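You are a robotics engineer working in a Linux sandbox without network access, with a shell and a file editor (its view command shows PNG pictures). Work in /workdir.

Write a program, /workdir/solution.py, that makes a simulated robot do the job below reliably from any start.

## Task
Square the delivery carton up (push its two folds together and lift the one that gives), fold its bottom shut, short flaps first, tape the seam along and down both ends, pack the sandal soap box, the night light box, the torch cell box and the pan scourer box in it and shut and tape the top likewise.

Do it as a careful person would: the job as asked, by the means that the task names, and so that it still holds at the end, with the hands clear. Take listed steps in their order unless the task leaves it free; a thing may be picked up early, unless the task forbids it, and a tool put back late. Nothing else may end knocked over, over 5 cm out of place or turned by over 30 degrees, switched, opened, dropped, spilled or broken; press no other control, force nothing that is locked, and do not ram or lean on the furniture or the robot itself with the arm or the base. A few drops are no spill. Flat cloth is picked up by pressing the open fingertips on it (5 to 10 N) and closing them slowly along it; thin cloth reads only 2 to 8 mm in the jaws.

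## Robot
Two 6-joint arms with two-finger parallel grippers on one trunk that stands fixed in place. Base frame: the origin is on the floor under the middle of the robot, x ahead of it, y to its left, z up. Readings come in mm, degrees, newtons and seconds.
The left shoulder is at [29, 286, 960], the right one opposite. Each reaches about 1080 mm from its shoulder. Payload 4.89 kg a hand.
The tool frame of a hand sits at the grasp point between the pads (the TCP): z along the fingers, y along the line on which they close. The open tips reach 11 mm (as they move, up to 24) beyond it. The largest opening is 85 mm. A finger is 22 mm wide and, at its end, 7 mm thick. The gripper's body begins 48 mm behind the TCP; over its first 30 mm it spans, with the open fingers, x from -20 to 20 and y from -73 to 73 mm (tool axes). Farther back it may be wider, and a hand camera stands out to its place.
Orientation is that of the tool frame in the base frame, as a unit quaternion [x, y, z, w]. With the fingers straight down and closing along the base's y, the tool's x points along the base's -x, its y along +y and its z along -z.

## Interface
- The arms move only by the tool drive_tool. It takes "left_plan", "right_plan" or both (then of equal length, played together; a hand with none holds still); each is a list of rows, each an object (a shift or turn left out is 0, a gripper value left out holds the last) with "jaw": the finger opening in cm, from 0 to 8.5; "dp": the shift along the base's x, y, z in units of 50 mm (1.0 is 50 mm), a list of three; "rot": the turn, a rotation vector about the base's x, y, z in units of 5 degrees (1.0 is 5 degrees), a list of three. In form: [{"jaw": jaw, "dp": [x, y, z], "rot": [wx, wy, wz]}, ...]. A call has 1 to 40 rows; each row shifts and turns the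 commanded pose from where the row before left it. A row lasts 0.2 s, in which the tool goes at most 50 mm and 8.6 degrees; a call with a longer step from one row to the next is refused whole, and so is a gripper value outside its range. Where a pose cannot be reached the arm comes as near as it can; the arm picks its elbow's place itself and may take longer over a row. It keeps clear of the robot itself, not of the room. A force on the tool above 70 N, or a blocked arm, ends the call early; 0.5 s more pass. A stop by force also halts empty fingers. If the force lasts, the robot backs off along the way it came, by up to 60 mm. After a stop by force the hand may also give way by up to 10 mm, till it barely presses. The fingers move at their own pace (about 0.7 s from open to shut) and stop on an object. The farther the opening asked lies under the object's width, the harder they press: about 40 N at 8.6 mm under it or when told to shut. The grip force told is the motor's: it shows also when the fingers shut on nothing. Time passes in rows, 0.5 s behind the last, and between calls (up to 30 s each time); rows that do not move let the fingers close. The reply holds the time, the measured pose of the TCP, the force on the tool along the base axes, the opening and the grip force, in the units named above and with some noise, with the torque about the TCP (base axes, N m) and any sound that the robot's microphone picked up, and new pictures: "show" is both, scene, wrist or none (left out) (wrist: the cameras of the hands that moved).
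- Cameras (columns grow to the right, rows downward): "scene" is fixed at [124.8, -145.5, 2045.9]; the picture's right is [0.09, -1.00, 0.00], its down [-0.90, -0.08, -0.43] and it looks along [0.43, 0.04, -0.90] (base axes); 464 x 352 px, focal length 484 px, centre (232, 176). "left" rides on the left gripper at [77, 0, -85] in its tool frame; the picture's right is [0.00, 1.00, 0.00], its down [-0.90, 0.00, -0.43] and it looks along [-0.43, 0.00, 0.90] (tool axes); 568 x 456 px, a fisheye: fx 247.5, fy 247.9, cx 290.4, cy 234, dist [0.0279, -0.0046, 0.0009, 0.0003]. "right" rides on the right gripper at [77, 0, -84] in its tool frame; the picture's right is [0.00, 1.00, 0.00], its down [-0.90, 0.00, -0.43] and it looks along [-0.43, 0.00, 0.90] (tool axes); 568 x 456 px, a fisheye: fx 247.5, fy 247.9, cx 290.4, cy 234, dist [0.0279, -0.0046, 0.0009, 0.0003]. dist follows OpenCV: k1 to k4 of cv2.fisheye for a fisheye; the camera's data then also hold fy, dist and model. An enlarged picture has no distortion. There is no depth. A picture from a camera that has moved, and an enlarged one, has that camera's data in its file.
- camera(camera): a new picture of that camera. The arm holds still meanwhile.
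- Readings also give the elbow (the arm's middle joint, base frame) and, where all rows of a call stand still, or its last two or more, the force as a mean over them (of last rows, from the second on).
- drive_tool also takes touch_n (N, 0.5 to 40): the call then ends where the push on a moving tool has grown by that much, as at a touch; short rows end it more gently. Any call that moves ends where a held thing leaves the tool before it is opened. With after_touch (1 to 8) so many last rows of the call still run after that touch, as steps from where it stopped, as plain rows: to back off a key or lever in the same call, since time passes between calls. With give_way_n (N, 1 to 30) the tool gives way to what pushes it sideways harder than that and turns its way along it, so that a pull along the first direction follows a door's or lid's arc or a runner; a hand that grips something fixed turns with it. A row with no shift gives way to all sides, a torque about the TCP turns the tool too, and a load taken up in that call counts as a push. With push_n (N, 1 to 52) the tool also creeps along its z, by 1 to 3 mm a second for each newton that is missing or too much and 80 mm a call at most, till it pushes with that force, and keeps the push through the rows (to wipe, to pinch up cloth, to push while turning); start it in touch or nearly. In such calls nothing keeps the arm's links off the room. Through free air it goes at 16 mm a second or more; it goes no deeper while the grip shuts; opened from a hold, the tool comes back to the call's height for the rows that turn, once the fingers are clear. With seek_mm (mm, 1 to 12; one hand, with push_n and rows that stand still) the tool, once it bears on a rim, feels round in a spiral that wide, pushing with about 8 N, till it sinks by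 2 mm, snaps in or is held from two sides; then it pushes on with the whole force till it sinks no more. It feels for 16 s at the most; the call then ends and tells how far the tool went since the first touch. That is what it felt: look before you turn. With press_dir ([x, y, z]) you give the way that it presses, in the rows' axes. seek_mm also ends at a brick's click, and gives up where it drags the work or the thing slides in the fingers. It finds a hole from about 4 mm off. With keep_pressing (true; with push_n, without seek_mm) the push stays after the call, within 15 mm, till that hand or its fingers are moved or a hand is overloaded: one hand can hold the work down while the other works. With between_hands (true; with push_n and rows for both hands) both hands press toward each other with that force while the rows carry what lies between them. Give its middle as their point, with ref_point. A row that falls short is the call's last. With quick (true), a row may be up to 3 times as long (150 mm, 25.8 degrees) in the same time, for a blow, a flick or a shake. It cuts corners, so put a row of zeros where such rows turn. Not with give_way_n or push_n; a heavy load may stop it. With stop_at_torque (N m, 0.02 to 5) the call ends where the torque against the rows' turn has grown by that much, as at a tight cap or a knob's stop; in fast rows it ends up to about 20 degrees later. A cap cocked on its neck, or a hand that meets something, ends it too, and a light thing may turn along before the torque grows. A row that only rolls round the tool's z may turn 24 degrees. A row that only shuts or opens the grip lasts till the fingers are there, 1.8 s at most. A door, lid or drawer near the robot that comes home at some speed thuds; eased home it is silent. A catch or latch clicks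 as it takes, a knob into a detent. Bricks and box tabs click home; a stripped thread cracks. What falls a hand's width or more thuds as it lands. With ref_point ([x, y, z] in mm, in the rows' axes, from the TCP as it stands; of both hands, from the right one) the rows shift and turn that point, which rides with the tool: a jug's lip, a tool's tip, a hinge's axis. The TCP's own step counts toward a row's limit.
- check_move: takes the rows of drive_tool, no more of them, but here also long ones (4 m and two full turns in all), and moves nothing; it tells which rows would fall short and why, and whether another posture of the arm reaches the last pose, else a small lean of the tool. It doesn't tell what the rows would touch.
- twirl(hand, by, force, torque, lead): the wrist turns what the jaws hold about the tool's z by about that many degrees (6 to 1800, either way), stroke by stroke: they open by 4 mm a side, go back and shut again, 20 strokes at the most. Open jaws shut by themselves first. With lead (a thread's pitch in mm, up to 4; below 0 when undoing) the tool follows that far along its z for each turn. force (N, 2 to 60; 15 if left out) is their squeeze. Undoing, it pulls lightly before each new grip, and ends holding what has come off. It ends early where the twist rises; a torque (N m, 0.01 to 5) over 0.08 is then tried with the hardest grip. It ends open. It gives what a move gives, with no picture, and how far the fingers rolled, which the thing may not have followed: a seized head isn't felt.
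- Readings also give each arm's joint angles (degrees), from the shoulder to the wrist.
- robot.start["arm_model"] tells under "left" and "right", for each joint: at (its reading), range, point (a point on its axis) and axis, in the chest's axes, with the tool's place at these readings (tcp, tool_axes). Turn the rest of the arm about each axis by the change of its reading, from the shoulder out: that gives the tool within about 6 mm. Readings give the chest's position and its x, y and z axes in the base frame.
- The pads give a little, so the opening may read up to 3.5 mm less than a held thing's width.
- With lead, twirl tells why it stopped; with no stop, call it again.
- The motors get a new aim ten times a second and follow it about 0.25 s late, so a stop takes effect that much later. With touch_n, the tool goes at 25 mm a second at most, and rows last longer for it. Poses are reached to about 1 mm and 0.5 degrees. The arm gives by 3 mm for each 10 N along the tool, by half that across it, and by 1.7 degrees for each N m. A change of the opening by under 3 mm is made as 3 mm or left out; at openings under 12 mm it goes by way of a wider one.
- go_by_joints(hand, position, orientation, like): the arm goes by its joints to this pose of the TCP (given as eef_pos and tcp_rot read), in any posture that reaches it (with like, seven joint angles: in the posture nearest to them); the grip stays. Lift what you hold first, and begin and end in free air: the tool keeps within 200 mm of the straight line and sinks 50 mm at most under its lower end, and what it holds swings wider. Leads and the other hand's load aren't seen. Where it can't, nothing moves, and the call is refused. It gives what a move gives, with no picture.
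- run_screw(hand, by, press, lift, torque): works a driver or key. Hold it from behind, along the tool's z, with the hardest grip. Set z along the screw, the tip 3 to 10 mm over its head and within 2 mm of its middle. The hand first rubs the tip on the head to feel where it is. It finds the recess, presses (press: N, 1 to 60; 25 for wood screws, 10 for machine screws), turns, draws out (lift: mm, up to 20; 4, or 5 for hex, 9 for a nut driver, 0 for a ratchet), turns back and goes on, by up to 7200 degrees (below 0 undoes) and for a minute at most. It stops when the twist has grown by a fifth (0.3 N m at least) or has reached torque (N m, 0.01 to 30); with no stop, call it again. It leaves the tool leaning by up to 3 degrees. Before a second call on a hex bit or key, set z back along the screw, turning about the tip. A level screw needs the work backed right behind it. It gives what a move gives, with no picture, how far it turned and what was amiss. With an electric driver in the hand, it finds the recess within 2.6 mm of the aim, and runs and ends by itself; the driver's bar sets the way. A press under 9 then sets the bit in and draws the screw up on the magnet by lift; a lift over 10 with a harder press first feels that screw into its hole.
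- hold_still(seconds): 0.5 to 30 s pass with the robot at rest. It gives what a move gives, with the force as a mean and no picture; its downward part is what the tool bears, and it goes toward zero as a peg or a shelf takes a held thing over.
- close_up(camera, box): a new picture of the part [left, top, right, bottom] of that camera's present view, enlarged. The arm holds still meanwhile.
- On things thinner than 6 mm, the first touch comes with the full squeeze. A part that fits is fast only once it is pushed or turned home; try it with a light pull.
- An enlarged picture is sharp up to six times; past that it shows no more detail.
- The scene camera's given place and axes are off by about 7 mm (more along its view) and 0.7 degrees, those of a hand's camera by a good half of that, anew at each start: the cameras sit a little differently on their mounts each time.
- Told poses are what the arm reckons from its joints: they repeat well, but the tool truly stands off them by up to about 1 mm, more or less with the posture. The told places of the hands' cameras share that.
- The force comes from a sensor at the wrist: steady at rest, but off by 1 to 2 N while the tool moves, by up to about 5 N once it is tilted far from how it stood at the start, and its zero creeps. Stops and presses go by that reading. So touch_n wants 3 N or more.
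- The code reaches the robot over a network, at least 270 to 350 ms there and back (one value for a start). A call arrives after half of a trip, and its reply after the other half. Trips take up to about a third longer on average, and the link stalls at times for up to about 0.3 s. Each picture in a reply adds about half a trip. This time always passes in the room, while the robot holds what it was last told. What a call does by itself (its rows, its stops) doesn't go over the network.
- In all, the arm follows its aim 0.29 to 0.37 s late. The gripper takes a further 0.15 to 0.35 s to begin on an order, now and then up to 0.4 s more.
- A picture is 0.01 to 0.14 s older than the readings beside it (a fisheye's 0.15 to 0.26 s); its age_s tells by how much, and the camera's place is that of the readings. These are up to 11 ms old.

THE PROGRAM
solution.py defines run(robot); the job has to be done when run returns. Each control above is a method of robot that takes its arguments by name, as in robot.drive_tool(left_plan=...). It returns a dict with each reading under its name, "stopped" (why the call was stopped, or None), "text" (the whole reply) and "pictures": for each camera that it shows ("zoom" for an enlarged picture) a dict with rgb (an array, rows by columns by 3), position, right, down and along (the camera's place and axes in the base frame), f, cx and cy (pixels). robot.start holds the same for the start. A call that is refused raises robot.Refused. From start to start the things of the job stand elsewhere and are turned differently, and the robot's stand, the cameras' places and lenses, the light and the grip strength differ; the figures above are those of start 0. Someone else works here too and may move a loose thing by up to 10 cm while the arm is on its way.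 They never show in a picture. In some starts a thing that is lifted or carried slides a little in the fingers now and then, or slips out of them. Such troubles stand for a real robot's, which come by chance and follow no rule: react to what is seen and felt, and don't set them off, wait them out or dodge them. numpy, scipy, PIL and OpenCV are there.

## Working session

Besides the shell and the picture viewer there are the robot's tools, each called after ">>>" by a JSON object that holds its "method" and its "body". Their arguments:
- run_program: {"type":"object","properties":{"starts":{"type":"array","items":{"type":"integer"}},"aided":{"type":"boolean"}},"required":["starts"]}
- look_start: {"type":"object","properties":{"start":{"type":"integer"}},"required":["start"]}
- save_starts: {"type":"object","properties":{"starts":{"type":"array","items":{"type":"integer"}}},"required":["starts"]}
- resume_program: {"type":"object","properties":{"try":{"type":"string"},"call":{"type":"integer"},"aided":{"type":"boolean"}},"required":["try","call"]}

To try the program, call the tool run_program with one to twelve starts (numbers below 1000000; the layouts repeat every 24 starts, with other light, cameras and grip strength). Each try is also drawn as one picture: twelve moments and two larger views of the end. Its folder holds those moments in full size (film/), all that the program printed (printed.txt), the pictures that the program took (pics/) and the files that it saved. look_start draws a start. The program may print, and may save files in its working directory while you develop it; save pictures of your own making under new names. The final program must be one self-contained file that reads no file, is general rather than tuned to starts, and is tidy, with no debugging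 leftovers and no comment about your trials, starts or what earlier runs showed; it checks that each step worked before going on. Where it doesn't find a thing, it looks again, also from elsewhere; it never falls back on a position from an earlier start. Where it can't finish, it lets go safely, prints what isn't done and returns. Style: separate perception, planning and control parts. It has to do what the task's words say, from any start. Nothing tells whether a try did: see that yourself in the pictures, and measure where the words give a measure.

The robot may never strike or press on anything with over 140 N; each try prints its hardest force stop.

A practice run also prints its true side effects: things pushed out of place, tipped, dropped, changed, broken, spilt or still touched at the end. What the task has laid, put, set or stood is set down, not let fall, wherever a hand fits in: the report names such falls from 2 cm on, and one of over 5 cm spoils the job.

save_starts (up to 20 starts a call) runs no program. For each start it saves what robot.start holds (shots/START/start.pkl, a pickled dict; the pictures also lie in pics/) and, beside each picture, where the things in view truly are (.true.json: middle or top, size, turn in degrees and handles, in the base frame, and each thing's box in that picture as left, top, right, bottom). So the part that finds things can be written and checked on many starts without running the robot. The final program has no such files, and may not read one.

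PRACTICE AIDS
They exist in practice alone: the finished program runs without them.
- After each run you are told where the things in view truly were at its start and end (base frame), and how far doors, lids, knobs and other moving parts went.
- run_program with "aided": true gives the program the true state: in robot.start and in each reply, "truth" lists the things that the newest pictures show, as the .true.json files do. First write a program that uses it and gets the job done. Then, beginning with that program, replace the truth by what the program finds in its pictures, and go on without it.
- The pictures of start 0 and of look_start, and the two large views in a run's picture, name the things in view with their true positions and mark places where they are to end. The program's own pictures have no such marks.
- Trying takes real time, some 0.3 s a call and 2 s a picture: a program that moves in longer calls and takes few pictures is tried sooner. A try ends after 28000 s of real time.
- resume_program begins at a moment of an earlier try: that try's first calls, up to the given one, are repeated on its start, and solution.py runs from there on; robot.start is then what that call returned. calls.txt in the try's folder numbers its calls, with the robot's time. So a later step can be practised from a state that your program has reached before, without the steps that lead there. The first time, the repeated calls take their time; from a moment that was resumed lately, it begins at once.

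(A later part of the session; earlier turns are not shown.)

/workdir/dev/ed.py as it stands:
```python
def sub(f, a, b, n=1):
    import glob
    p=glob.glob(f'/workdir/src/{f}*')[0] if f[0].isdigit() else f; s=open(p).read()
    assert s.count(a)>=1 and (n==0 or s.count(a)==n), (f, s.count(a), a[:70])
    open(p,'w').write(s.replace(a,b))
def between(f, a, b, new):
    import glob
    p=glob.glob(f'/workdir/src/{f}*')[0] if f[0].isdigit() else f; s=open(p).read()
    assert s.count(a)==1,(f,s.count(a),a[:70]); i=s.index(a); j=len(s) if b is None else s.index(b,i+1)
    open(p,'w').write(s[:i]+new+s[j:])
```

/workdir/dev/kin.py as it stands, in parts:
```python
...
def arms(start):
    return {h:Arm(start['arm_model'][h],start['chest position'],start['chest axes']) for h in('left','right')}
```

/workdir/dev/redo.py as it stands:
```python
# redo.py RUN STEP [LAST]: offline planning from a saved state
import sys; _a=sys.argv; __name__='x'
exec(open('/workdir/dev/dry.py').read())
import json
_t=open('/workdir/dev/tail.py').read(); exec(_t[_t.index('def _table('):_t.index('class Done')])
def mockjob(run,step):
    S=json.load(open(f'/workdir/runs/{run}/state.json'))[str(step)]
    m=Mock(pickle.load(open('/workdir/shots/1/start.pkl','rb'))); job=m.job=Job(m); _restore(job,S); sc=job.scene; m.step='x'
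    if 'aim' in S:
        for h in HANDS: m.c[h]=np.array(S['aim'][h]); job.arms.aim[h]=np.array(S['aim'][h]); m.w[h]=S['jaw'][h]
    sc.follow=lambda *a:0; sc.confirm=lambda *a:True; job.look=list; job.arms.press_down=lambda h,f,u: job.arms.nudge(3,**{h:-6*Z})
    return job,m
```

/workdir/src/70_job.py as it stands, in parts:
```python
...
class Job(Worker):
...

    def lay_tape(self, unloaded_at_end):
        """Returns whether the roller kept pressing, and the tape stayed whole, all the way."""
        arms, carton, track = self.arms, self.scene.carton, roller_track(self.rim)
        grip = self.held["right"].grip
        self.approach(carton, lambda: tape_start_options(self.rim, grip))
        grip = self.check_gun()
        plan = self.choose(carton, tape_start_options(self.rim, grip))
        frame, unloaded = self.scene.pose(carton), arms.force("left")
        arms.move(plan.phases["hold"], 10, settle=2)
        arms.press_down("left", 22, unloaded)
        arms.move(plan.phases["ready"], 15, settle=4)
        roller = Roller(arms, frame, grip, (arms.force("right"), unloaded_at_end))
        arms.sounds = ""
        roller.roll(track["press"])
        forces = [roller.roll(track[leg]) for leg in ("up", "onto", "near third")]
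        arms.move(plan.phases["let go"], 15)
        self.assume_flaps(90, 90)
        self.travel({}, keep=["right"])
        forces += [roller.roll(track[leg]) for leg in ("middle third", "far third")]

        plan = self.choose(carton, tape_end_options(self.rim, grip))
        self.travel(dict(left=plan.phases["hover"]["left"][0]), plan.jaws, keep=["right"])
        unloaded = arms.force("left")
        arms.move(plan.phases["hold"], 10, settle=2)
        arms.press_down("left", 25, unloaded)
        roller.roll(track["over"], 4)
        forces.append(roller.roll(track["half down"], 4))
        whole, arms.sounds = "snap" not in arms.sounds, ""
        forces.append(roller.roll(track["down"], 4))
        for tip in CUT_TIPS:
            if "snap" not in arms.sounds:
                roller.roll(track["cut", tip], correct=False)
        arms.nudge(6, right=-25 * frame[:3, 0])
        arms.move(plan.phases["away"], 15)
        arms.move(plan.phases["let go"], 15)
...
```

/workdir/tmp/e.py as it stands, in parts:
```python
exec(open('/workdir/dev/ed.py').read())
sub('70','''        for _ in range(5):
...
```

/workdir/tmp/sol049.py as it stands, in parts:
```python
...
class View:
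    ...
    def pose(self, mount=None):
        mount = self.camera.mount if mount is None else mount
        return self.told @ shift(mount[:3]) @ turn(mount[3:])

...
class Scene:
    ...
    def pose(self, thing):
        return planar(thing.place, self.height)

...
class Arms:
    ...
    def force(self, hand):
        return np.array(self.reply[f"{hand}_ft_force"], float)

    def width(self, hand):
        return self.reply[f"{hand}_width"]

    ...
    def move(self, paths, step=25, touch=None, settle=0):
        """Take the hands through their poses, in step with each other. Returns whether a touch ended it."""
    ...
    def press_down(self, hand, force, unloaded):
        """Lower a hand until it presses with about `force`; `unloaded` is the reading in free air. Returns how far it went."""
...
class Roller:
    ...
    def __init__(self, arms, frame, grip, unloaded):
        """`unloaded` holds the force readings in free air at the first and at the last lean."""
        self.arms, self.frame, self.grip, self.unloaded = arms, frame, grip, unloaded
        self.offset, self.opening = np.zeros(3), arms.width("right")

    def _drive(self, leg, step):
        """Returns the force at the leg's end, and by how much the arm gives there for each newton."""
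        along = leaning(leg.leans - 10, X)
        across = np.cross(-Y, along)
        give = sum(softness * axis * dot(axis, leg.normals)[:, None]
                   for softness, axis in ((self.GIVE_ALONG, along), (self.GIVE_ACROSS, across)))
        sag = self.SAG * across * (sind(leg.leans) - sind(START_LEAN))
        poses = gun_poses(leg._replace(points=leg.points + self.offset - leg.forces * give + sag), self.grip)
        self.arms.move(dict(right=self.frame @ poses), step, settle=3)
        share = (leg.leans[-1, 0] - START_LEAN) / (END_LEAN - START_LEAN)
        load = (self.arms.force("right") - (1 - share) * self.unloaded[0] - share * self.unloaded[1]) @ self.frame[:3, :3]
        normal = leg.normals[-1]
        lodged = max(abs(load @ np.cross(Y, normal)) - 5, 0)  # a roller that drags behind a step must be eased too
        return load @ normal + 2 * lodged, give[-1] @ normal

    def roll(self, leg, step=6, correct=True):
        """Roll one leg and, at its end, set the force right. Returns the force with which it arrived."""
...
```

View /workdir/runs/052_start72/film.png

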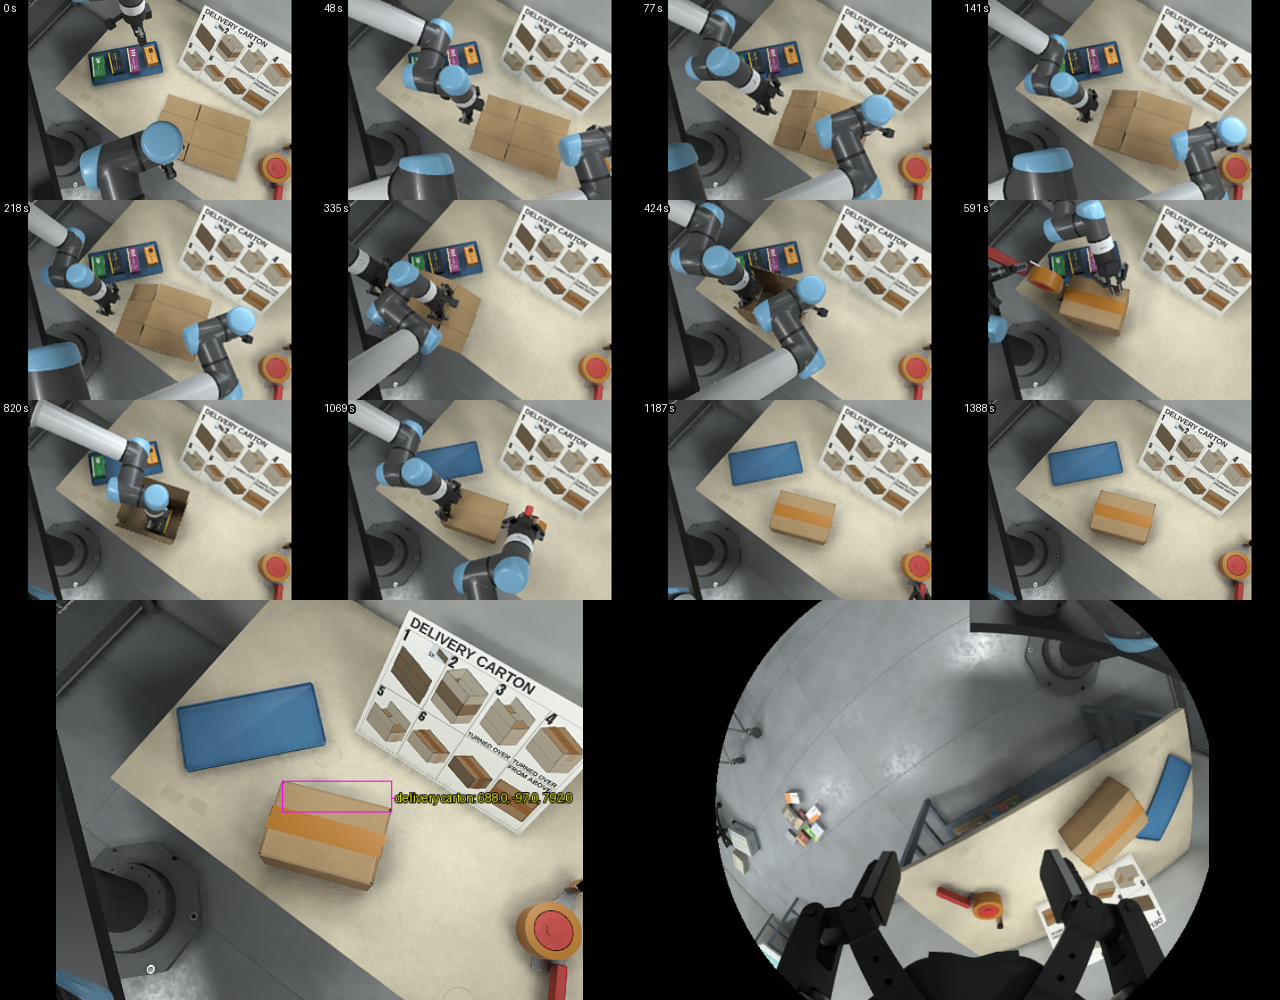

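```bash
cd /workdir && python3 - <<'EOF'
exec(open('/workdir/dev/ed.py').read())
sub('70','''        unloaded = arms.force("left")
        arms.move(plan.phases["hold"], 10, settle=2)
        arms.press_down("left", 25, unloaded)
        roller.roll(track["over"], 4)
''','''        roller.steady = functools.partial(self.hold_down, plan, 25, arms.force("left"))
        roller.steady()
        roller.roll(track["over"], 4)
''')
sub('70','''        frame, unloaded = self.scene.pose(carton), arms.force("left")
        arms.move(plan.phases["hold"], 10, settle=2)
        arms.press_down("left", 22, unloaded)
''','''        frame = self.scene.pose(carton)
        self.hold_down(plan, 22, arms.force("left"))
''')
sub('70','''    def lay_tape(self, unloaded_at_end):
''','''    def hold_down(self, plan, force, unloaded):
        """Press the left fingers on the carton, unless they still do."""
        if (self.arms.force("left") - unloaded)[2] < force / 2:
            self.arms.move(plan.phases["hold"], 10, settle=2)
            self.arms.press_down("left", force, unloaded)

    def lay_tape(self, unloaded_at_end):
''')
sub('60','''        self.offset, self.opening = np.zeros(3), arms.width("right")
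''','''        self.offset, self.opening = np.zeros(3), arms.width("right")
        self.steady = lambda: None  # sees to it, after each move, that the carton cannot slide
''')
sub('60','''step, settle=3)
        share =''','''step, settle=3)
        self.steady()
        share =''')
EOF
awk '/^== 14/,/^== 15/' runs/052_start75/log.txt | grep -v " cam \|roller at\|new:" | cut -c1-190 | head -60; sed -n '/^class Worker/,/    def feel_table\|^class Job/p' src/70_job.py
```

```text
== 14 tape the top (call 303, t 994)
    place for carton [392.2 -97.2 -20. ]
  304 t1001 travel:1756 r10 L[328.2  12.  911.1] F[-1.6  0.  -0.5] w70/0 R[ 506.1 -307.2  910.2] F[-2.4  0.9  0.8] w70/0 
    locate carton [ 415.4 -146.2  -61.3   90.    90.    52.7   50.8] share 0.63 moved 2.8 spread [0.5 0.8 0.2 4.  4.  0.7 0.7] 
    confirm 2.8131932951398193 [ 417.1 -147.1  -60.9] [90. 90. 52. 52.]
    locate tape gun [ 388.2 -583.3   34. ] share 0.31 moved 8.7 spread [10.9 11.1  6.4] 
  307 t1010 carry:2024 r7 L[341.9 -12.9 800.3] F[-1.5  0.  -0.5] w70/0 R[ 492.  -281.   800.5] F[-3.   0.8  0.6] w70/0 
  308 t1012 carry:2027 r5 L[351.6 -29.3 800.3] F[-1.7  0.4 -0.4] w70/0 R[ 482.1 -263.9  800.3] F[-2.9  0.7  0.6] w70/0 
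  309 t1014 carry:2028 r7 L[353.3 -32.7 799.9] F[-7.9 12.6  0.9] w71/2 R[ 481.  -260.8  800.5] F[  3.8 -12.3  -2.9] w71/1 
  310 t1017 carry:2033 r8 L[305.4 -36.9 823.2] F[-11.2  10.8  -3.1] w71/1 R[ 503.7 -206.5  825.7] F[ 7.8 -9.4 -4.1] w71/1 
  311 t1019 carry:2033 r6 L[269.8 -51.8 823.2] F[-14.4   5.5  -2.5] w71/1 R[ 514.8 -142.2  826.2] F[11.7 -4.6 -4.7] w71/1 
  312 t1021 carry:2037 r4 L[270.  -52.  799.5] F[-12.5   6.4   3.1] w72/4 R[ 515.  -141.9  800.8] F[11.9 -5.2 -3. ] w71/2 
  313 t1023 carry:2038 r6 L[257.7 -47.7 798.7] F[-1.6 -0.1 -0.8] w70/0 R[ 526.2 -145.3  799.6] F[-1.4  0.8 -0.8] w70/0 stopped in row 4 (left hand): the held thing left the tool; the comman
  314 t1024 carry:2038 r3 L[248.6 -44.7 799.1] F[-1.2 -0.1 -0.4] w70/0 R[ 535.7 -149.3  799.8] F[-1.   1.3 -0.9] w70/0 
  315 t1026 carry:2039 r5 L[221.  -34.6 909. ] F[-1.4  0.2 -0.7] w70/0 R[ 563.7 -160.5  909.2] F[-1.8  1.3 -1.7] w70/0 
  316 t1030 travel:1756 r14 L[ 347.2   56.4 1014.3] F[-1.6  0.3 -0.6] w85/0 R[ 273.  -108.4 1040.3] F[-1.4 -0.5  1.2] w85/0 
    locate carton [392.4 -97.5 -20.2  90.   90.   52.9  53.9] share 0.93 moved 0.7 spread [0.4 0.3 0.2 4.  4.  1.1 1. ] 
  319 t1035 travel:1756 r12 L[ 430.5  330.3 1179.6] F[-0.3 -1.  -0.1] w85/0 R[ 185.9  -26.2 1061.8] F[-4.1 -2.1  0.7] w85/0 
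  320 t1037 read_force_at_last_lean:2292 r0 L[ 430.5  330.3 1179.6] F[-0.6 -0.9 -0.2] w85/0 R[ 185.9  -26.2 1061.8] F[-3.8 -1.8  0.7] w85/0 
  321 t1046 travel:1756 r40 L[ 430.6  330.2 1179.5] F[-0.5 -0.9  0.1] w85/0 R[ 419.4 -514.2  845.1] F[-2.9 -0.7  1.1] w50/0 
  322 t1048 travel:1756 r7 L[ 430.6  330.2 1179.5] F[-0.3 -0.7 -0.3] w85/0 R[ 401.8 -578.6  857. ] F[-3.1 -1.2  1.2] w50/0 
    locate tape gun [ 389.9 -589.6   36.2] share 0.67 moved 3.2 spread [0.6 0.5 0.3] 
    confirm 3.2165392029831144 [ 389.9 -589.6   36.2] []
    locate tray [390.8 246.9 171.4] share 0.00 moved 0.0 spread [25. 25. 12.] 
  324 t1054 grip_gun:2106 r9 R[ 425.6 -563.   772.1] F[-3.3 -1.5  1. ] w50/0 
  325 t1056 grip_gun:2108 r3 R[ 425.5 -562.9  772.1] F[-2.7 -1.6  1.1] w22/26 
  326 t1059 pick_gun:2118 r10 R[ 425.1 -563.2  881.3] F[-3.1 -1.5 -3. ] w22/26 
    in hand gun (array([ 1.1, -0.2, -1.2]), array([ 0. , -2.8, -0.1]))
  328 t1069 travel:1756 r40 L[ 430.6  330.3 1179.5] F[-0.6 -0.4  0. ] w85/0 R[ 579.7 -258.4 1079.3] F[-4.2 -0.5 -2.2] w22/26 
  329 t1076 travel:1756 r33 L[317.6 -70.5 969.5] F[-1.3 -0.1  0. ] w85/0 R[ 566.9 -164.4 1060.1] F[-4.  -0.4 -2.4] w22/25 
    locate carton [393.3 -96.6 -20.2  90.   90.   51.8  52.1] share 0.83 moved 1.2 spread [0.4 0.3 0.2 4.  4.  1.3 1.1] 
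    confirm 1.2410383429897551 [392.8 -97.1 -20.2] [90.  90.  52.7 53.5]
    in hand gun (array([ 1.4, -0.1, -1.8]), array([ 0. , -1.4, -0.2]))
  333 t1082 lay_tape:2303 r14 L[320.  -70.2 863.9] F[ 1.8 -0.6  9.6] w88/3 
  334 t1084 lay_tape:2304 r4 L[319.9 -70.1 859.5] F[ 0.7  0.4 11.4] w88/4 
  335 t1086 lay_tape:2304 r4 L[320.2 -70.1 857. ] F[-0.6 -0.9 12.3] w88/4 
  336 t1088 lay_tape:2304 r4 L[320.1 -70.2 856.1] F[-0.2  2.2 18. ] w88/4 
  337 t1090 lay_tape:2304 r3 L[320.2 -70.1 856.1] F[-1.3  1.1 20.7] w88/3 
  338 t1092 lay_tape:2305 r9 R[ 558.  -160.1  989.8] F[-3.8 -0.6 -2.4] w22/26 
  348 t1118 lay_tape:2310 r10 L[317.  -68.4 887.8] F[-1.2 -0.4 -0.4] w85/0 heard: rip stopped in row 4 (left hand): the held thing left the tool; the comman
  349 t1121 lay_tape:2310 r7 L[272.1 -52.1 969.8] F[-1.1 -0.3 -0.2] w85/0 
  350 t1127 travel:1756 r25 L[ 430.1  330.  1179.7] F[-0.6 -0.8  0.5] w85/0 R[ 439.  -116.8 1050.1] F[-3.7 -1.1 -2.3] w22/26 
PRINT Could not tape the top: there is no room to work on the carton
  355 t1146 note_fall:1741 r0 L[ 429.8  330.1 1180. ] F[-0.4 -0.7  0. ] w85/0 R[182.4 -21.8 995.5] F[-4.5 -2.5  6.8] w22/26 
  356 t1149 back_off:1870 r4 R[ 183.9  -21.5 1011.4] F[-3.8 -2.5 -3.2] w22/26 
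  357 t1152 back_off:1870 r5 R[ 184.2  -21.3 1051.6] F[-3.5 -2.1 -3.4] w22/26 
  358 t1156 back_off:1870 r6 R[ 183.7  -21.3 1111.4] F[-4.1 -2.2 -3.5] w22/26 heard: snap 
  359 t1165 travel:1756 r40 L[ 430.  330. 1180.] F[-0.3 -0.9  0.4] w85/0 R[ 440.3 -582.3  939.6] F[-2.9 -1.3 -2.8] w22/26 
  360 t1168 travel:1756 r10 L[ 430.  330. 1180.] F[-0.4 -1.3  0.1] w85/0 R[ 428.3 -561.9  874.5] F[-3.7 -2.  -2.7] w22/25 
    in hand gun (array([-0.6,  0.2, -1.1]), array([0. , 0.1, 0.1]))
  362 t1171 put_gun:2141 r8 R[ 427.  -562.   792.8] F[-3.2 -1.8 -2.7] w22/26 
  363 t1174 put_gun:2142 r12 R[ 427.4 -562.5  771.4] F[-3.4 -1.5 -3.2] w22/26 stopped in row 11 (right hand): the force on the tool changed by as mu
  364 t1176 release:1737 r3 R[ 427.4 -562.4  771.5] F[-3.2 -1.5  1. ] w50/0 
  365 t1179 put_gun:2146 r7 R[ 407.4 -576.6  861.6] F[-3.1 -1.5  0.9] w50/0 
== 14 tape the top (call 365, t 1179)
  366 t1190 travel:1756 r40 L[ 429.9  330.1 1180. ] F[-0.6 -1.   0. ] w85/0 R[312.6 -75.9 987.8] F[-2.  -2.   0.2] w50/0 
  367 t1192 travel:1756 r7 L[ 429.9  330.  1180. ] F[-0.5 -0.4  0.2] w85/0 R[ 185.9  -26.1 1062.3] F[-4.  -2.2  1. ] w50/0 
  368 t1194 read_force_at_last_lean:2292 r0 L[ 429.9  330.1 1180. ] F[-0.6 -0.4  0.1] w85/0 R[ 186.   -26.1 1062.3] F[-3.8 -2.   1. ] w50/0 
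  369 t1203 travel:1756 r40 L[ 429.9  330.  1180. ] F[-0.6 -0.7  0.1] w85/0 R[ 423.6 -513.9  907.2] F[-3.1 -1.   1. ] w50/0 
  370 t1206 travel:1756 r9 L[ 429.9  330.  1180. ] F[-0.3 -0.5  0.2] w85/0 R[ 406.  -578.1  856.8] F[-3.3 -1.9  1.6] w50/0 
class Worker:
    """Looking, travelling and approaching: what all steps of the job have in common."""

    def __init__(self, robot):
        self.arms, self.scene = Arms(robot), Scene()
        self.cameras = {name: Camera() for name in (*HANDS, "scene")}
        self.held, self.fallen = {}, None
        self.reserved = {}  # places that are kept free for the gun
        self.failures = 0  # of the step in hand

    @property
    def wanted_room(self):
        return 6 + 8 * self.failures

    def space(self, handled=None):
        kept = [] if handled is self.scene.gun else self.reserved.values()
        return Space(self.scene, handled, [apply(planar(place, self.scene.height), solid) for place in kept for solid in GUN_BULK])

    def look(self, cameras):
        return [View(self.arms.picture(name), self.cameras[name]) for name in cameras]

    def glance_round(self, thing, views):
        """Whether views of a thing show that one of its neighbours has been moved."""
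        scene, in_hand = self.scene, [hold.thing for hold in self.held.values()]
        return scene.glance([other for other in (scene.gun, scene.tray, *scene.boxes)
                             if other.place is not None and other not in (thing, *in_hand)], views)

    def take(self, hand, thing, grip):
        self.held[hand] = Hold(thing, grip)
        self.arms.carrying.add(hand)

    def check_hold(self, hand):
        if not self.arms.grips(hand):
            raise Slipped(f"the {self.held[hand].thing.name} has slipped out")

    def forget_hold(self, hand):
        del self.held[hand]
        self.arms.carrying.discard(hand)

    def release(self, hand, jaw):
        self.forget_hold(hand)
        self.arms.set_jaws(**{hand: jaw})

    def note_fall(self):
        """What has left the fingers lies somewhere under the hand now."""
        self.arms.wait(1)
        for hand, (thing, grip) in list(self.held.items()):
            if not self.arms.grips(hand):
                self.forget_hold(hand)
                self.fallen, thing.place = thing, place_of(self.arms.measured(hand) @ np.linalg.inv(grip))

    def travel(self, goals, jaws=None, keep=()):
        """Bring hands through free air to their goals. A hand with none goes to rest, unless it is to `keep` still."""
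        arms = self.arms
        goals = {**REST, **{hand: arms.aim[hand] for hand in keep}, **goals}
        jaws = {hand: jaw for hand, jaw in (jaws or {}).items() if hand not in self.held}
        widest = {hand: max(jaws.get(hand, 0), min(arms.width(hand), 85)) for hand in HANDS}
        loads = {hand: load_of(hold.thing.balls, hold.grip) for hand, hold in self.held.items()}
        way = Space(self.scene, absent=[hold.thing for hold in self.held.values()]).route(arms.aim, goals, widest, loads, keep)
        arms.jaw.update(jaws)
        arms.glide(way, 36 if self.held else 48)
        arms.forget_aims([hand for hand in HANDS if hand not in keep])

    def survey_views(self, offset=0 * Z):
        """Pictures of the whole table, from above all that stands on it."""
        arms, views = self.arms, []
        for stations in SURVEY:
            goals = {hand: pose_of(station[:3] + offset, heading(station[3]), -Z) for hand, station in stations.items()}
            if self.scene.table.place is None:
                arms.glide(overhead_way(arms.aim, goals), 48)
            else:
                self.travel(goals, dict(left=85, right=85))
            views += self.look(HANDS)
        return views

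    def view_from(self, distance, **lookouts):
        """Pictures taken by hands, each of its own point and from one of its azimuths."""
        space, goals = self.space(), {}
        for hand, (target, azimuths) in lookouts.items():
            plan, margin = space.best(lookout_options(hand, target, distance, azimuths), np.eye(4), self.arms.aim)
            if margin > 5:
                goals[hand] = plan.phases["hover"][hand][0]
                space.idle[hand] = arm_body(hand, goals[hand], 85)
        self.travel(goals, dict(left=85, right=85))
        return self.look(goals)

    def inspect(self, thing):
        """Find a thing anew, from farther and farther off. Returns how far it has moved."""
        scene, views = self.scene, []
        hands = HANDS if thing is scene.carton else ["right" if thing is scene.gun else "left"]
        hands = [hand for hand in hands if hand not in self.held]
        target = apply(scene.pose(thing), np.vstack(thing.solids())).mean(0)
        for distance, azimuths in ((330, (135, 110, 160, 80)), (430, (80, 110, 50, 160))):
            views += self.view_from(distance, **{hand: (target, -SIDES[hand] * np.array(azimuths)) for hand in hands})
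            if len(views) > (thing is scene.carton):
                shifted = scene.follow(thing, views)
                if shifted is not None:
                    self.glance_round(thing, views)
                    return shifted
        if not scene.discover(thing, self.survey_views()):
            raise Failed(f"the {thing.name} is not to be seen")
        return math.inf

    def seek_fallen(self):
        """Find what has fallen, looking first from the side on which the carton does not hide it."""
        scene, thing, views = self.scene, self.fallen, []
        if thing is scene.gun:
            scene.spot_gun(self.survey_views())
        spot = scene.pose(thing)[:3, 3]
        away = math.degrees(math.atan2(*(thing.place - scene.carton.place)[1::-1]))
        for distance, bearings in ((380, (60, 85, 30, 110)), (480, (110, 80, 140, 170))):
            sides = away + np.outer((1, -1), bearings) * np.sign(cosd(away))
            views += self.view_from(distance, left=(spot, sides[0]), right=(spot, sides[1]))
            found = len(views) > 1 and scene.rediscover(thing, views)
            if found:
                break
        if thing in scene.boxes and scene.over_carton(thing):
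            thing.place = None
        elif not found and not scene.rediscover(thing, self.survey_views()):
            raise Failed(f"the {thing.name} has fallen out of sight")
        self.fallen = None

    def choose(self, thing, options):
        """The best of the options; where the step keeps going wrong, a different one."""
        plan, margin = self.space(thing).best(options, self.scene.pose(thing), self.arms.aim, 10 * max(self.failures - 1, 0))
        if margin < -6:
            raise Failed(f"there is no room to work on the {thing.name}")
        return plan

    def approach(self, thing, options):
        """Hover over a thing and make sure that it is still there. `options` makes the manoeuvres to choose from."""
        trusted = False
        for _ in range(5):
            plan = self.choose(thing, options())
            self.travel({hand: poses[0] for hand, poses in plan.phases["hover"].items()}, plan.jaws)
            views = self.look(plan.phases["hover"])
            shifted = 0 if trusted else self.scene.confirm(thing, views)
            if shifted is None:
                trusted = self.inspect(thing) < UNMOVED
            elif shifted <= UNMOVED and not self.glance_round(thing, views):
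                again = self.choose(thing, options())
                if all(rows_between(poses[0], self.arms.aim[hand], 25) < 1 for hand, poses in again.phases["hover"].items()):
                    return again
                return plan
        raise Failed(f"the {thing.name} does not keep still")

    def find_place(self, thing, places, solids, wishes, gap, way_there, least=3):
        """The best place for a thing to which one of the manoeuvres `way_there(target)` can bring it.

        A wish is a list of steps that are to be done there, with `least` room; a later wish is a humbler one.
        """
        space, pose = self.space(thing), self.scene.pose(thing)
        for steps in wishes:
            enough, passable = (max(least, 3), -2 * self.failures) if steps is wishes[-1] else (max(least, SCANT), 5)
            for place, margin in itertools.islice(space.ranked_places(places, solids, steps, gap), 60):
                target = self.scene.way_to(thing, place)
                if margin > enough and space.best(way_there(target), pose)[1] > passable:
                    return place
        raise NoPlace(f"there is no place to work on the {thing.name}")

    def back_off(self):
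        """Raise the hands clear of whatever they were at, as far as the shelf lets them."""
        arms = self.arms
        arms.forget_aims()
        if self.scene.table.place is None:
            return
        overhead = Space(self.scene, absent=[thing for thing in self.scene.things() if thing is not self.scene.table])
        for height in (20, 40, 60):
            lifts = {}
            for (hand, aim), way in itertools.product(arms.aim.items(), (Z, Z - X)):
                if aim[2, 3] < 1150 and overhead.margin(arm_body(hand, shift(height * way) @ aim, 85), touching=True) > 0:
                    lifts.setdefault(hand, height * way)
            if lifts:
                with contextlib.suppress(Failed):
                    arms.nudge(15, touch=30, **lifts)


class Job(Worker):
```

```bash
cd /workdir && sed -n '/    def tape_seam\|    def tape(/,/def hold_down/p' src/70_job.py | head -70; grep -n "def taping_steps" -A8 src/*.py;  sed -n 1,135p src/55_planner.py
```

```text
    def tape_seam(self):
        if not self.strip_laid:
            self.ready_gun()
            self.bring(taping_steps(self.rim))
            unloaded_at_end = self.read_force_at_last_lean() - GUN_WEIGHT * Z
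            self.pick_gun()
            self.strip_laid = self.lay_tape(unloaded_at_end) or self.failures > 0
            self.put_gun()
        if not self.strip_laid:
            raise Failed("the tape may not stick all along")
        bare = self.untaped_stretches()
        self.strip_laid = False
        if bare:
            raise Failed("the tape is missing on " + " and ".join(bare))

    def untaped_stretches(self):
        carton = self.scene.carton
        ends = apply(self.scene.pose(carton), grid((-HALF_LENGTH, HALF_LENGTH), [0], [self.rim]))
        azimuths = carton.place[2] + np.array([0, -20, 20, -40, 40])
        views = self.view_from(290, left=(ends[0], azimuths + 180), right=(ends[1], azimuths))
        if self.scene.follow(carton, views) is None:
            self.inspect(carton)
        return untaped(views, self.scene.pose(carton), self.rim)

    def read_force_at_last_lean(self):
        """The force sensor's zero depends on how the hand is tilted."""
        over = gun_poses(roller_track(self.rim)["over"], TAPING_GRIP)[0]
        self.travel(dict(right=shift(60 * Z) @ self.scene.pose(self.scene.carton) @ over))
        self.arms.wait(0.6)
        return self.arms.force("right")

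    def hold_down(self, plan, force, unloaded):
src/50_manoeuvres.py:429:def taping_steps(rim):
src/50_manoeuvres.py-430-    return [options(rim, TAPING_GRIP) for options in (tape_middle_options, tape_end_options, tape_start_options)]
src/50_manoeuvres.py-431-
src/50_manoeuvres.py-432-
src/50_manoeuvres.py-433-def lookout_options(hand, target, distance, azimuths):
src/50_manoeuvres.py-434-    """Poses, in the base frame, from which a hand's camera looks at `target`; the best come first."""
src/50_manoeuvres.py-435-    options = []
src/50_manoeuvres.py-436-    for azimuth, elevation, roll in itertools.product(azimuths, (55, 68), (0, 90, -90, 180)):
src/50_manoeuvres.py-437-        z = -heading(azimuth) * cosd(elevation) - Z * sind(elevation)
# ======================================================================================
# Planning: clearances, the choice of manoeuvres and places, and routes through free air
# ======================================================================================
AMPLE, SCANT = 25.0, 8.0
DETOURS = np.array([(0, 0, 70), (0, 0, 160), (-130, 0, 50)])
Roadmap = namedtuple("Roadmap", "ends moves lengths remaining")
REST = {"left": pose_of([430, 330, 1180], -X, -Z), "right": pose_of([430, -560, 1180], -X, -Z)}


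class Obstacles:
    """Convex solids as their faces' planes."""

    def __init__(self, solids):
        faces = [np.unique(ConvexHull(solid).equations.round(3), axis=0) for solid in solids]
        most = max(map(len, faces), default=1)
        no_face = np.array([[0, 0, 0, -999]] * most)
        padded = [np.vstack([f, no_face[len(f):]]) for f in faces + [-no_face[:1]]]
        self.planes = np.array(padded, np.float32)

    def _beyond(self, centres):
        beyond = centres.astype(np.float32) @ self.planes[..., :3].reshape(-1, 3).T + self.planes[..., 3].ravel()
        return beyond.reshape(*centres.shape[:-1], *self.planes.shape[:2])

    def gaps(self, centres, radii=0.0):
        """The gaps of balls [..., n, 3] to the solids; on the safe side by their edges."""
        return self._beyond(centres).max(-1).min(-1) - radii

    def true_gaps(self, centres, radii):
        """The same without that reserve, where all solids are blocks."""
        return np.linalg.norm(np.maximum(self._beyond(centres), 0), axis=-1).min(-1) - radii

    def gap(self, centres, radii=0.0):
        return self.gaps(centres, radii).min(-1)


class Space:
    """The room as it is believed to be. `handled` may be touched by the hands; `absent` is not there."""

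    def __init__(self, scene, handled=None, reserved=(), absent=()):
        def solids(things):
            return [apply(scene.pose(thing), solid) for thing in things for solid in thing.solids()]

        def rooted(solid):
            return np.vstack([solid, solid[solid[:, 2] < scene.height + 1] - 2 * ROOT * Z])

        present = [thing for thing in scene.things() if thing not in absent]
        self.scene, self.idle = scene, {hand: arm_body(hand, REST[hand], 85) for hand in HANDS}
        self.handled = Obstacles(solids([thing for thing in present if thing is handled]))
        self.others = Obstacles(map(rooted, solids([thing for thing in present if thing is not handled]) + list(reserved)))

    def gaps(self, body, touching=False):
        """The gaps of an arm's balls to the things and the table, which the fingers may be `touching`."""
        radii = body.radii + np.pad(LINK_BULGES, (0, len(body.radii) - len(LINK_BULGES)))
        gaps = body.centres[..., 2] - radii - self.scene.height
        if touching:
            gaps[..., FINGERS.start:] = np.inf
        gaps[..., ARM] = np.minimum(gaps[..., ARM], self.handled.true_gaps(body.centres[..., ARM, :], radii[ARM]))
        return np.minimum(gaps, self.others.gaps(body.centres, radii))

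    def margin(self, body, touching=False, snug=0):
        gaps = self.gaps(body, touching)
        gaps[..., FINGERS] += snug
        return np.minimum(body.room, gaps.min(-1))

    def margins(self, manoeuvre, frames):
        """How much room a manoeuvre leaves when it is done in each of the frames [n, 4, 4]."""
        keys = {hand: [] for hand in manoeuvre.jaws}
        for phase, share in itertools.product(manoeuvre.phases.values(), (0, 0.35, 0.7, 1)):
            if share == 1 or max(map(len, phase.values())) > 3:
                for hand, poses in keys.items():
                    poses.append(phase[hand][round(share * (len(phase[hand]) - 1))] if hand in phase else poses[-1])
        bodies = [arm_body(hand, frames[:, None] @ np.array(poses), manoeuvre.jaws[hand], manoeuvre.loads.get(hand))
                  for hand, poses in keys.items()]
        margins = [self.margin(body, True, manoeuvre.snug).min(-1) for body in bodies]
        margins += [180 - abs(np.diff(body.joints, axis=-2)).max((-1, -2), initial=0) for body in bodies]
        idle = [self.idle[hand] for hand in HANDS if hand not in keys]
        margins.append(arms_gap(*bodies, *idle, manoeuvre.slack).min(-1))
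        if manoeuvre.swept is not None:
            margins.append(self.others.gap(apply(frames, manoeuvre.swept)) + 10)
        for hand, poses in manoeuvre.phases.get("carry", {}).items():
            way, half_size = manoeuvre.borne
            margins.append(links_gap(hand, frames[:, None] @ poses, frames[:, None] @ way, half_size).min(-1))
        return np.minimum.reduce(margins)

    def best(self, options, frame, now=None, whim=0):
        """The roomiest option, carried into the base frame, and its margin. Of equals, the one nearest to `now`.

        Options that leave up to `whim` less room get a chance too.
        """
        def effort(option):
            hover = option.phases["hover"]
            return sum(abs(inverse_kinematics(hand, frame @ hover[hand][0])[0] - inverse_kinematics(hand, now[hand])[0]).max()
                       for hand in hover) if now else 0

        margins = [self.margins(option, frame[None])[0] for option in options]
        merits = [min(margin, AMPLE) + min(margin, SCANT) - option.cost - 0.03 * effort(option) - k * min(0.15, 5 / len(options))
                  for k, (margin, option) in enumerate(zip(margins, options))]
        k = np.argmax(merits + np.random.default_rng(whim).uniform(0, whim, len(options)))
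        phases = {name: {hand: frame @ poses for hand, poses in phase.items()} for name, phase in options[k].phases.items()}
        return options[k]._replace(phases=phases), margins[k]

    def paired(self, steps, frame):
        """Two-handed options, made of the roomiest of each hand's."""
        tops = [sorted(options, key=lambda option: option.cost - min(self.margins(option, frame[None])[0], AMPLE))[:2]
                for options in steps]
        return [joined(*pair) for pair in itertools.product(*tops)]

    def room_for(self, steps, frame):
        margins = [[self.margins(option, frame[None])[0] for option in options] for options in steps]
        return min((max(of_step, default=-math.inf) for of_step in margins), default=math.inf)

    def ranked_places(self, places, solids, steps, gap):
        """Of `places`, listed by preference, those where a shape stands free and all steps can be done, best first.

        A step is a list of options. Yields places with their margins.
        """
        outline_points = np.vstack([np.vstack(solids)] + [(solid + np.roll(solid, k, 0)) / 2 for solid in solids for k in (1, 2, 4)])
        frames = planar(places, self.scene.height)
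        footing = AMPLE + np.minimum(self.scene.room_on_table(apply(frames, np.vstack(solids))).min(-1) - 5, 0) / 2.5
        places, frames, footing = (values[footing > 0] for values in (places, frames, footing))
        later = []
        for first in range(0, len(places), 150):
            chunk = slice(first, first + 150)
            margins = np.minimum(self.others.gap(apply(frames[chunk], outline_points)) - gap + AMPLE / 2, footing[chunk])
            for options in steps:
                reached = np.full(len(margins), -999.0)
                for option in options:
                    wanting = (margins > 0) & (reached < margins)
                    if wanting.any():
                        reached[wanting] = np.maximum(reached[wanting], self.margins(option, frames[chunk][wanting]))
                margins = np.minimum(margins, reached)
            yield from ((place, margin) for place, margin in zip(places[chunk], margins) if margin >= AMPLE)
            later += [(place, margin) for place, margin in zip(places[chunk], margins) if 0 < margin < AMPLE]
        yield from sorted(later, key=lambda entry: -entry[1])
```

```bash
cd /workdir && cat dev/rv.py | head -70; sed -n 1,111p src/20_robot.py
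```

```text
# run views: V=rviews(run); V[call] -> View (call numbers as in log.txt)
import sys; __name__='x'
exec(open('/workdir/dev/redo.py').read())
exec(open('/workdir/dev/plan.py').read().split('\n',2)[2])
import os
def rviews(run):
    S=json.load(open(f'/workdir/runs/{run}/state.json')); S=S[max(S,key=int)]
    cams={k:Camera() for k in S['cams']}
    for k,(m,h) in S['cams'].items(): cams[k].mount,cams[k].table_hue=np.array(m),np.array(h)
    calls=[int(l.split()[0]) for l in open(f'/workdir/runs/{run}/log.txt') if re.match(r'  \d+ cam ',l)]
    files=[f for f in sorted(glob.glob(f'/workdir/runs/{run}/pics/*.png')) if not os.path.basename(f).startswith('000')]
    files=files[len(files)-len(calls):]
    class L(dict):
        def __missing__(s,c): f=files[calls.index(c)]; s[c]=View(pic(f),cams[f[:-4].split('_')[-1]]); return s[c]
    v=L(); v.calls=calls; return v
def logcalls(run,pat):
    "camera calls that precede log lines matching pat"
    out=[];cur=[];prev=False
    for l in open(f'/workdir/runs/{run}/log.txt'):
        if re.match(r'  \d+ cam ',l): cur=(cur if prev else [])+[int(l.split()[0])]; prev=True
        else:
            prev=False
            if re.search(pat,l): out.append((cur,l))
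    return out
def nums(s): return np.array([float(x) for x in re.findall(r'-?\d+\.?\d*',s)])
def gray(a): return cv2.resize(cv2.cvtColor((a*255).astype(np.uint8),cv2.COLOR_GRAY2BGR),None,fx=2,fy=2)
def toolof(v): return v.told@np.linalg.inv(pose_of([77,0,-84.5],Y,[-0.43,0,0.9]))
# ======================================================================================
# The robot's model: joints, and balls that cover each arm (the left mirrors the right)
# ======================================================================================
SHOULDER = np.array([60.0, -420.0, 960.0])
SIDESTEP, UPPER_ARM, FOREARM, WRIST, TOOL = 134.0, 425.0, 392.0, 100.0, 242.0
JOINT_LOW = np.array([-120, -48, 12, -64, 12, -173])
JOINT_HIGH = np.array([120, 110, 158, 269, 145, 173])
MIRROR = {"left": np.array([1.0, -1.0, 1.0]), "right": np.ones(3)}


def tip_length(jaw):
    """How far the fingertips stand beyond the TCP."""
    return np.interp(jaw, [0, 20, 40, 52, 60, 70, 85], [24, 23.5, 21.7, 20, 18.5, 16, 11])


def inverse_kinematics(hand, pose):
    """Joint angles (elbow up) for poses, and the room left in reach and joint ranges, as mm."""
    x, z, tcp = (pose[..., :3, k] * MIRROR[hand] for k in (0, 2, 3))
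    wrist = tcp - TOOL * z - SHOULDER
    radius = np.hypot(wrist[..., 0], wrist[..., 1])
    q1 = np.degrees(np.arctan2(wrist[..., 1], wrist[..., 0]) - np.arcsin(np.minimum(SIDESTEP / radius, 1)))
    ahead, side = heading(q1), heading(q1 + 90)
    link = unit(np.cross(z, side))
    end = wrist - WRIST * link
    out, up = dot(end, ahead), end[..., 2]
    span = np.hypot(out, up)
    q3 = np.arccos(np.clip((span ** 2 - UPPER_ARM ** 2 - FOREARM ** 2) / (2 * UPPER_ARM * FOREARM), -1, 1))
    q2 = np.arctan2(out, up) - np.arctan2(FOREARM * np.sin(q3), UPPER_ARM + FOREARM * np.cos(q3))
    q4 = q2 + q3 - np.arctan2(-link[..., 2], dot(link, ahead))
    q5 = np.arccos(np.clip(dot(z, side), -1, 1))
    q6 = np.arctan2(dot(x, np.cross(link, z)), -dot(x, link))
    joints = np.concatenate([q1[..., None], np.degrees(np.stack([q2, q3, q4, q5, q6], -1))], -1)
    within = 4 * np.minimum(joints - JOINT_LOW, JOINT_HIGH - joints).min(-1)
    return joints, np.minimum.reduce([within, UPPER_ARM + FOREARM - 5 - span, radius - SIDESTEP - 15])


def forward_kinematics(hand, joints):
    """Tool poses for joint angles, and the points [..., 9, 3] between which the links run."""
    q1, q2, q3, q4, q5, q6 = np.moveaxis(np.asarray(joints, float)[..., None], -2, 0)
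    ahead, side = heading(q1[..., 0]), heading(q1[..., 0] + 90)
    elbow = SHOULDER + UPPER_ARM * (ahead * sind(q2) + Z * cosd(q2))
    end = elbow + FOREARM * (ahead * sind(q2 + q3) + Z * cosd(q2 + q3))
    link = ahead * cosd(q2 + q3 - q4) - Z * sind(q2 + q3 - q4)
    z = side * cosd(q5) + np.cross(side, link) * sind(q5)
    x = -link * cosd(q6) + np.cross(link, z) * sind(q6)
    wrist = end + SIDESTEP * side + WRIST * link
    points = [SHOULDER + 138 * side, elbow + 138 * side, elbow + 7 * side, end + 7 * side,
              end + SIDESTEP * side, end + SIDESTEP * side - 18 * link, wrist,
              0.96 * elbow + 0.04 * SHOULDER + 180 * side, SHOULDER + 175 * side]
    mirror = MIRROR[hand]
    return pose_of((wrist + TOOL * z) * mirror, x * mirror, z * mirror), np.stack(points, -2) * mirror


# A link runs between two points, has a radius at each and is covered by so many balls.
LINKS = [(8, 8, 58, 58, 1), (0, 1, 62, 60, 6), (7, 7, 58, 58, 1), (2, 3, 52, 42, 8), (3, 4, 52, 42, 3), (5, 6, 42, 42, 3)]
LINK_MIX = np.array([np.eye(9)[a] * (1 - t) + np.eye(9)[b] * t
                     for a, b, _, _, n in LINKS for t in np.linspace(0, 1, n)])
LINK_RADII = np.concatenate([np.linspace(ra, rb, n) for _, _, ra, rb, n in LINKS])
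LINK_BULGES = np.r_[18, 12, np.zeros(6), np.linspace(10, 25, 7), 40, 4, 9, np.full(4, 14), 22, 0]  # of the housings
ARM = slice(0, len(LINK_RADII) + 2)
FINGERS = slice(len(LINK_RADII) + 9, len(LINK_RADII) + 15)
PALM = np.array([(0, 0, -258, 41), (0, 0, -200, 41), (0, 0, -140, 40), (0, 0, -85, 28),  # with the wrist and the camera
                 (81, 0, -98, 19), (52, 0, -110, 14), (-37, 0, -100, 19)], float)
Body = namedtuple("Body", "centres radii joints room")


def hand_balls(jaw):
    """The hand with its fingers, as rows of x, y, z, radius in the tool frame."""
    balls = list(PALM)
    for depth, out, radius in ((-65, 42 + jaw / 7, 20), (-32, jaw / 2 + 15, 16), (-8, jaw / 2 + 5, 12),
                               (tip_length(jaw) - 10, jaw / 2 + 3, 11)):
        balls += [(0, out, depth, radius), (0, -out, depth, radius)]
    return np.array(balls, float)


def ball_gaps(a, b, part_a=slice(None), part_b=slice(None)):
    """The gaps between the balls of two bodies (or of parts of them)."""
    pa, pb = a.centres[..., part_a, :], b.centres[..., part_b, :]
    squared = dot(pa, pa)[..., None] + dot(pb, pb)[..., None, :] - 2 * pa @ np.swapaxes(pb, -1, -2)
    return np.sqrt(np.maximum(squared, 0)) - a.radii[part_a, None] - b.radii[part_b]


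def arms_gap(a, b, slack=0):
    """The room between two arms. The robot itself stops short of the other arm's links; `slack` is for the hands."""
    gaps = ball_gaps(a, b) - 17
    gaps[..., ARM.stop:, ARM.stop:] += 17 + slack
    return gaps.min((-1, -2))


def links_gap(hand, pose, block, half_size):
    """The room between an arm's links, at tool poses, and a block at poses of its own."""
    links = LINK_MIX @ forward_kinematics(hand, inverse_kinematics(hand, pose)[0])[1]
    outside = np.maximum(abs(apply(np.linalg.inv(block), links)) - half_size, 0)
    return (np.linalg.norm(outside, axis=-1) - LINK_RADII - LINK_BULGES[:len(LINK_RADII)]).min(-1)


def arm_body(hand, pose, jaw, load=None):
    """The arm's balls at tool poses, and its room toward its limits and the robot's own body."""
    joints, room = inverse_kinematics(hand, pose)
    local = hand_balls(jaw) if load is None else np.vstack([hand_balls(jaw), load])
    links = LINK_MIX @ forward_kinematics(hand, joints)[1]
    body = Body(np.concatenate([links, apply(pose, local[:, :3])], -2), np.r_[LINK_RADII, local[:, 3]], joints, None)
    x, y, z = np.moveaxis(body.centres[..., 11:, :], -1, 0)
    plate = np.hypot(np.hypot(np.maximum(x - 185, 0), np.maximum(abs(y) - 540, 0)), np.maximum(z - 797, 0))
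    column = np.hypot(np.hypot(x - SHOULDER[0], abs(y) + SHOULDER[1]), np.maximum(z - 965, 0)) - 88
    mast = np.hypot(x + 80, y) - 85
    trunk = (np.minimum.reduce([plate, column, mast]) - body.radii[11:]).min(-1)
    folded = ball_gaps(body, body, slice(1, 5), slice(17, None)).min((-1, -2)) - 22
    return body._replace(room=np.minimum.reduce([room, trunk, folded]))
```

```bash
cd /workdir && grep -n "def mockjob" -A16 dev/*.py | cut -c1-200; grep -n "def why" -A22 dev/plan.py | cut -c1-220
```

```text
dev/redo.py:6:def mockjob(run,step):
dev/redo.py-7-    S=json.load(open(f'/workdir/runs/{run}/state.json'))[str(step)]
dev/redo.py-8-    m=Mock(pickle.load(open('/workdir/shots/1/start.pkl','rb'))); job=m.job=Job(m); _restore(job,S); sc=job.scene; m.step='x'
dev/redo.py-9-    if 'aim' in S:
dev/redo.py-10-        for h in HANDS: m.c[h]=np.array(S['aim'][h]); job.arms.aim[h]=np.array(S['aim'][h]); m.w[h]=S['jaw'][h]
dev/redo.py-11-    sc.follow=lambda *a:0; sc.confirm=lambda *a:True; job.look=list; job.arms.press_down=lambda h,f,u: job.arms.nudge(3,**{h:-6*Z})
dev/redo.py-12-    return job,m
16:def why(space,man,frame):
17-    out={}
18-    def note(k,v):
19-        if v<out.get(k,(99,))[0]: out[k]=(round(float(v)),name)
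20-    last={}
21-    for name,ph in man.phases.items():
22-        n=max(map(len,ph.values())); B={}
23-        for h in man.jaws:
24-            P=ph[h] if h in ph else last[h][None]; last[h]=P[-1]; P=P[np.minimum(np.arange(n),len(P)-1)]
25-            b=B[h]=arm_body(h,frame@P,man.jaws[h],man.loads.get(h)); r=b.radii+np.pad(LINK_BULGES,(0,len(b.radii)-len(LINK_BULGES)))
26-            note(h[0]+'room',b.room.min()); note(h[0]+'low',(b.centres[...,2]-r-740)[...,:FINGERS.start].min()); note(h[0]+'own',space.handled.gap(b.centres[...,ARM,:],r[ARM]).min())
27-            for t in space.scene.things():
28-                if t is not space.scene.carton: note(h[0]+':'+t.name[:7],Obstacles([apply(space.scene.pose(t),s) for s in t.solids()]).gap(b.centres,r).min())
29-        if len(B)==2: note('arms',arms_gap(*B.values(),man.slack).min())
30-    if man.swept is not None: note('swept',space.others.gap(apply(frame,man.swept))+10)
31-    return {k:v for k,v in out.items() if v[0]<15}
```

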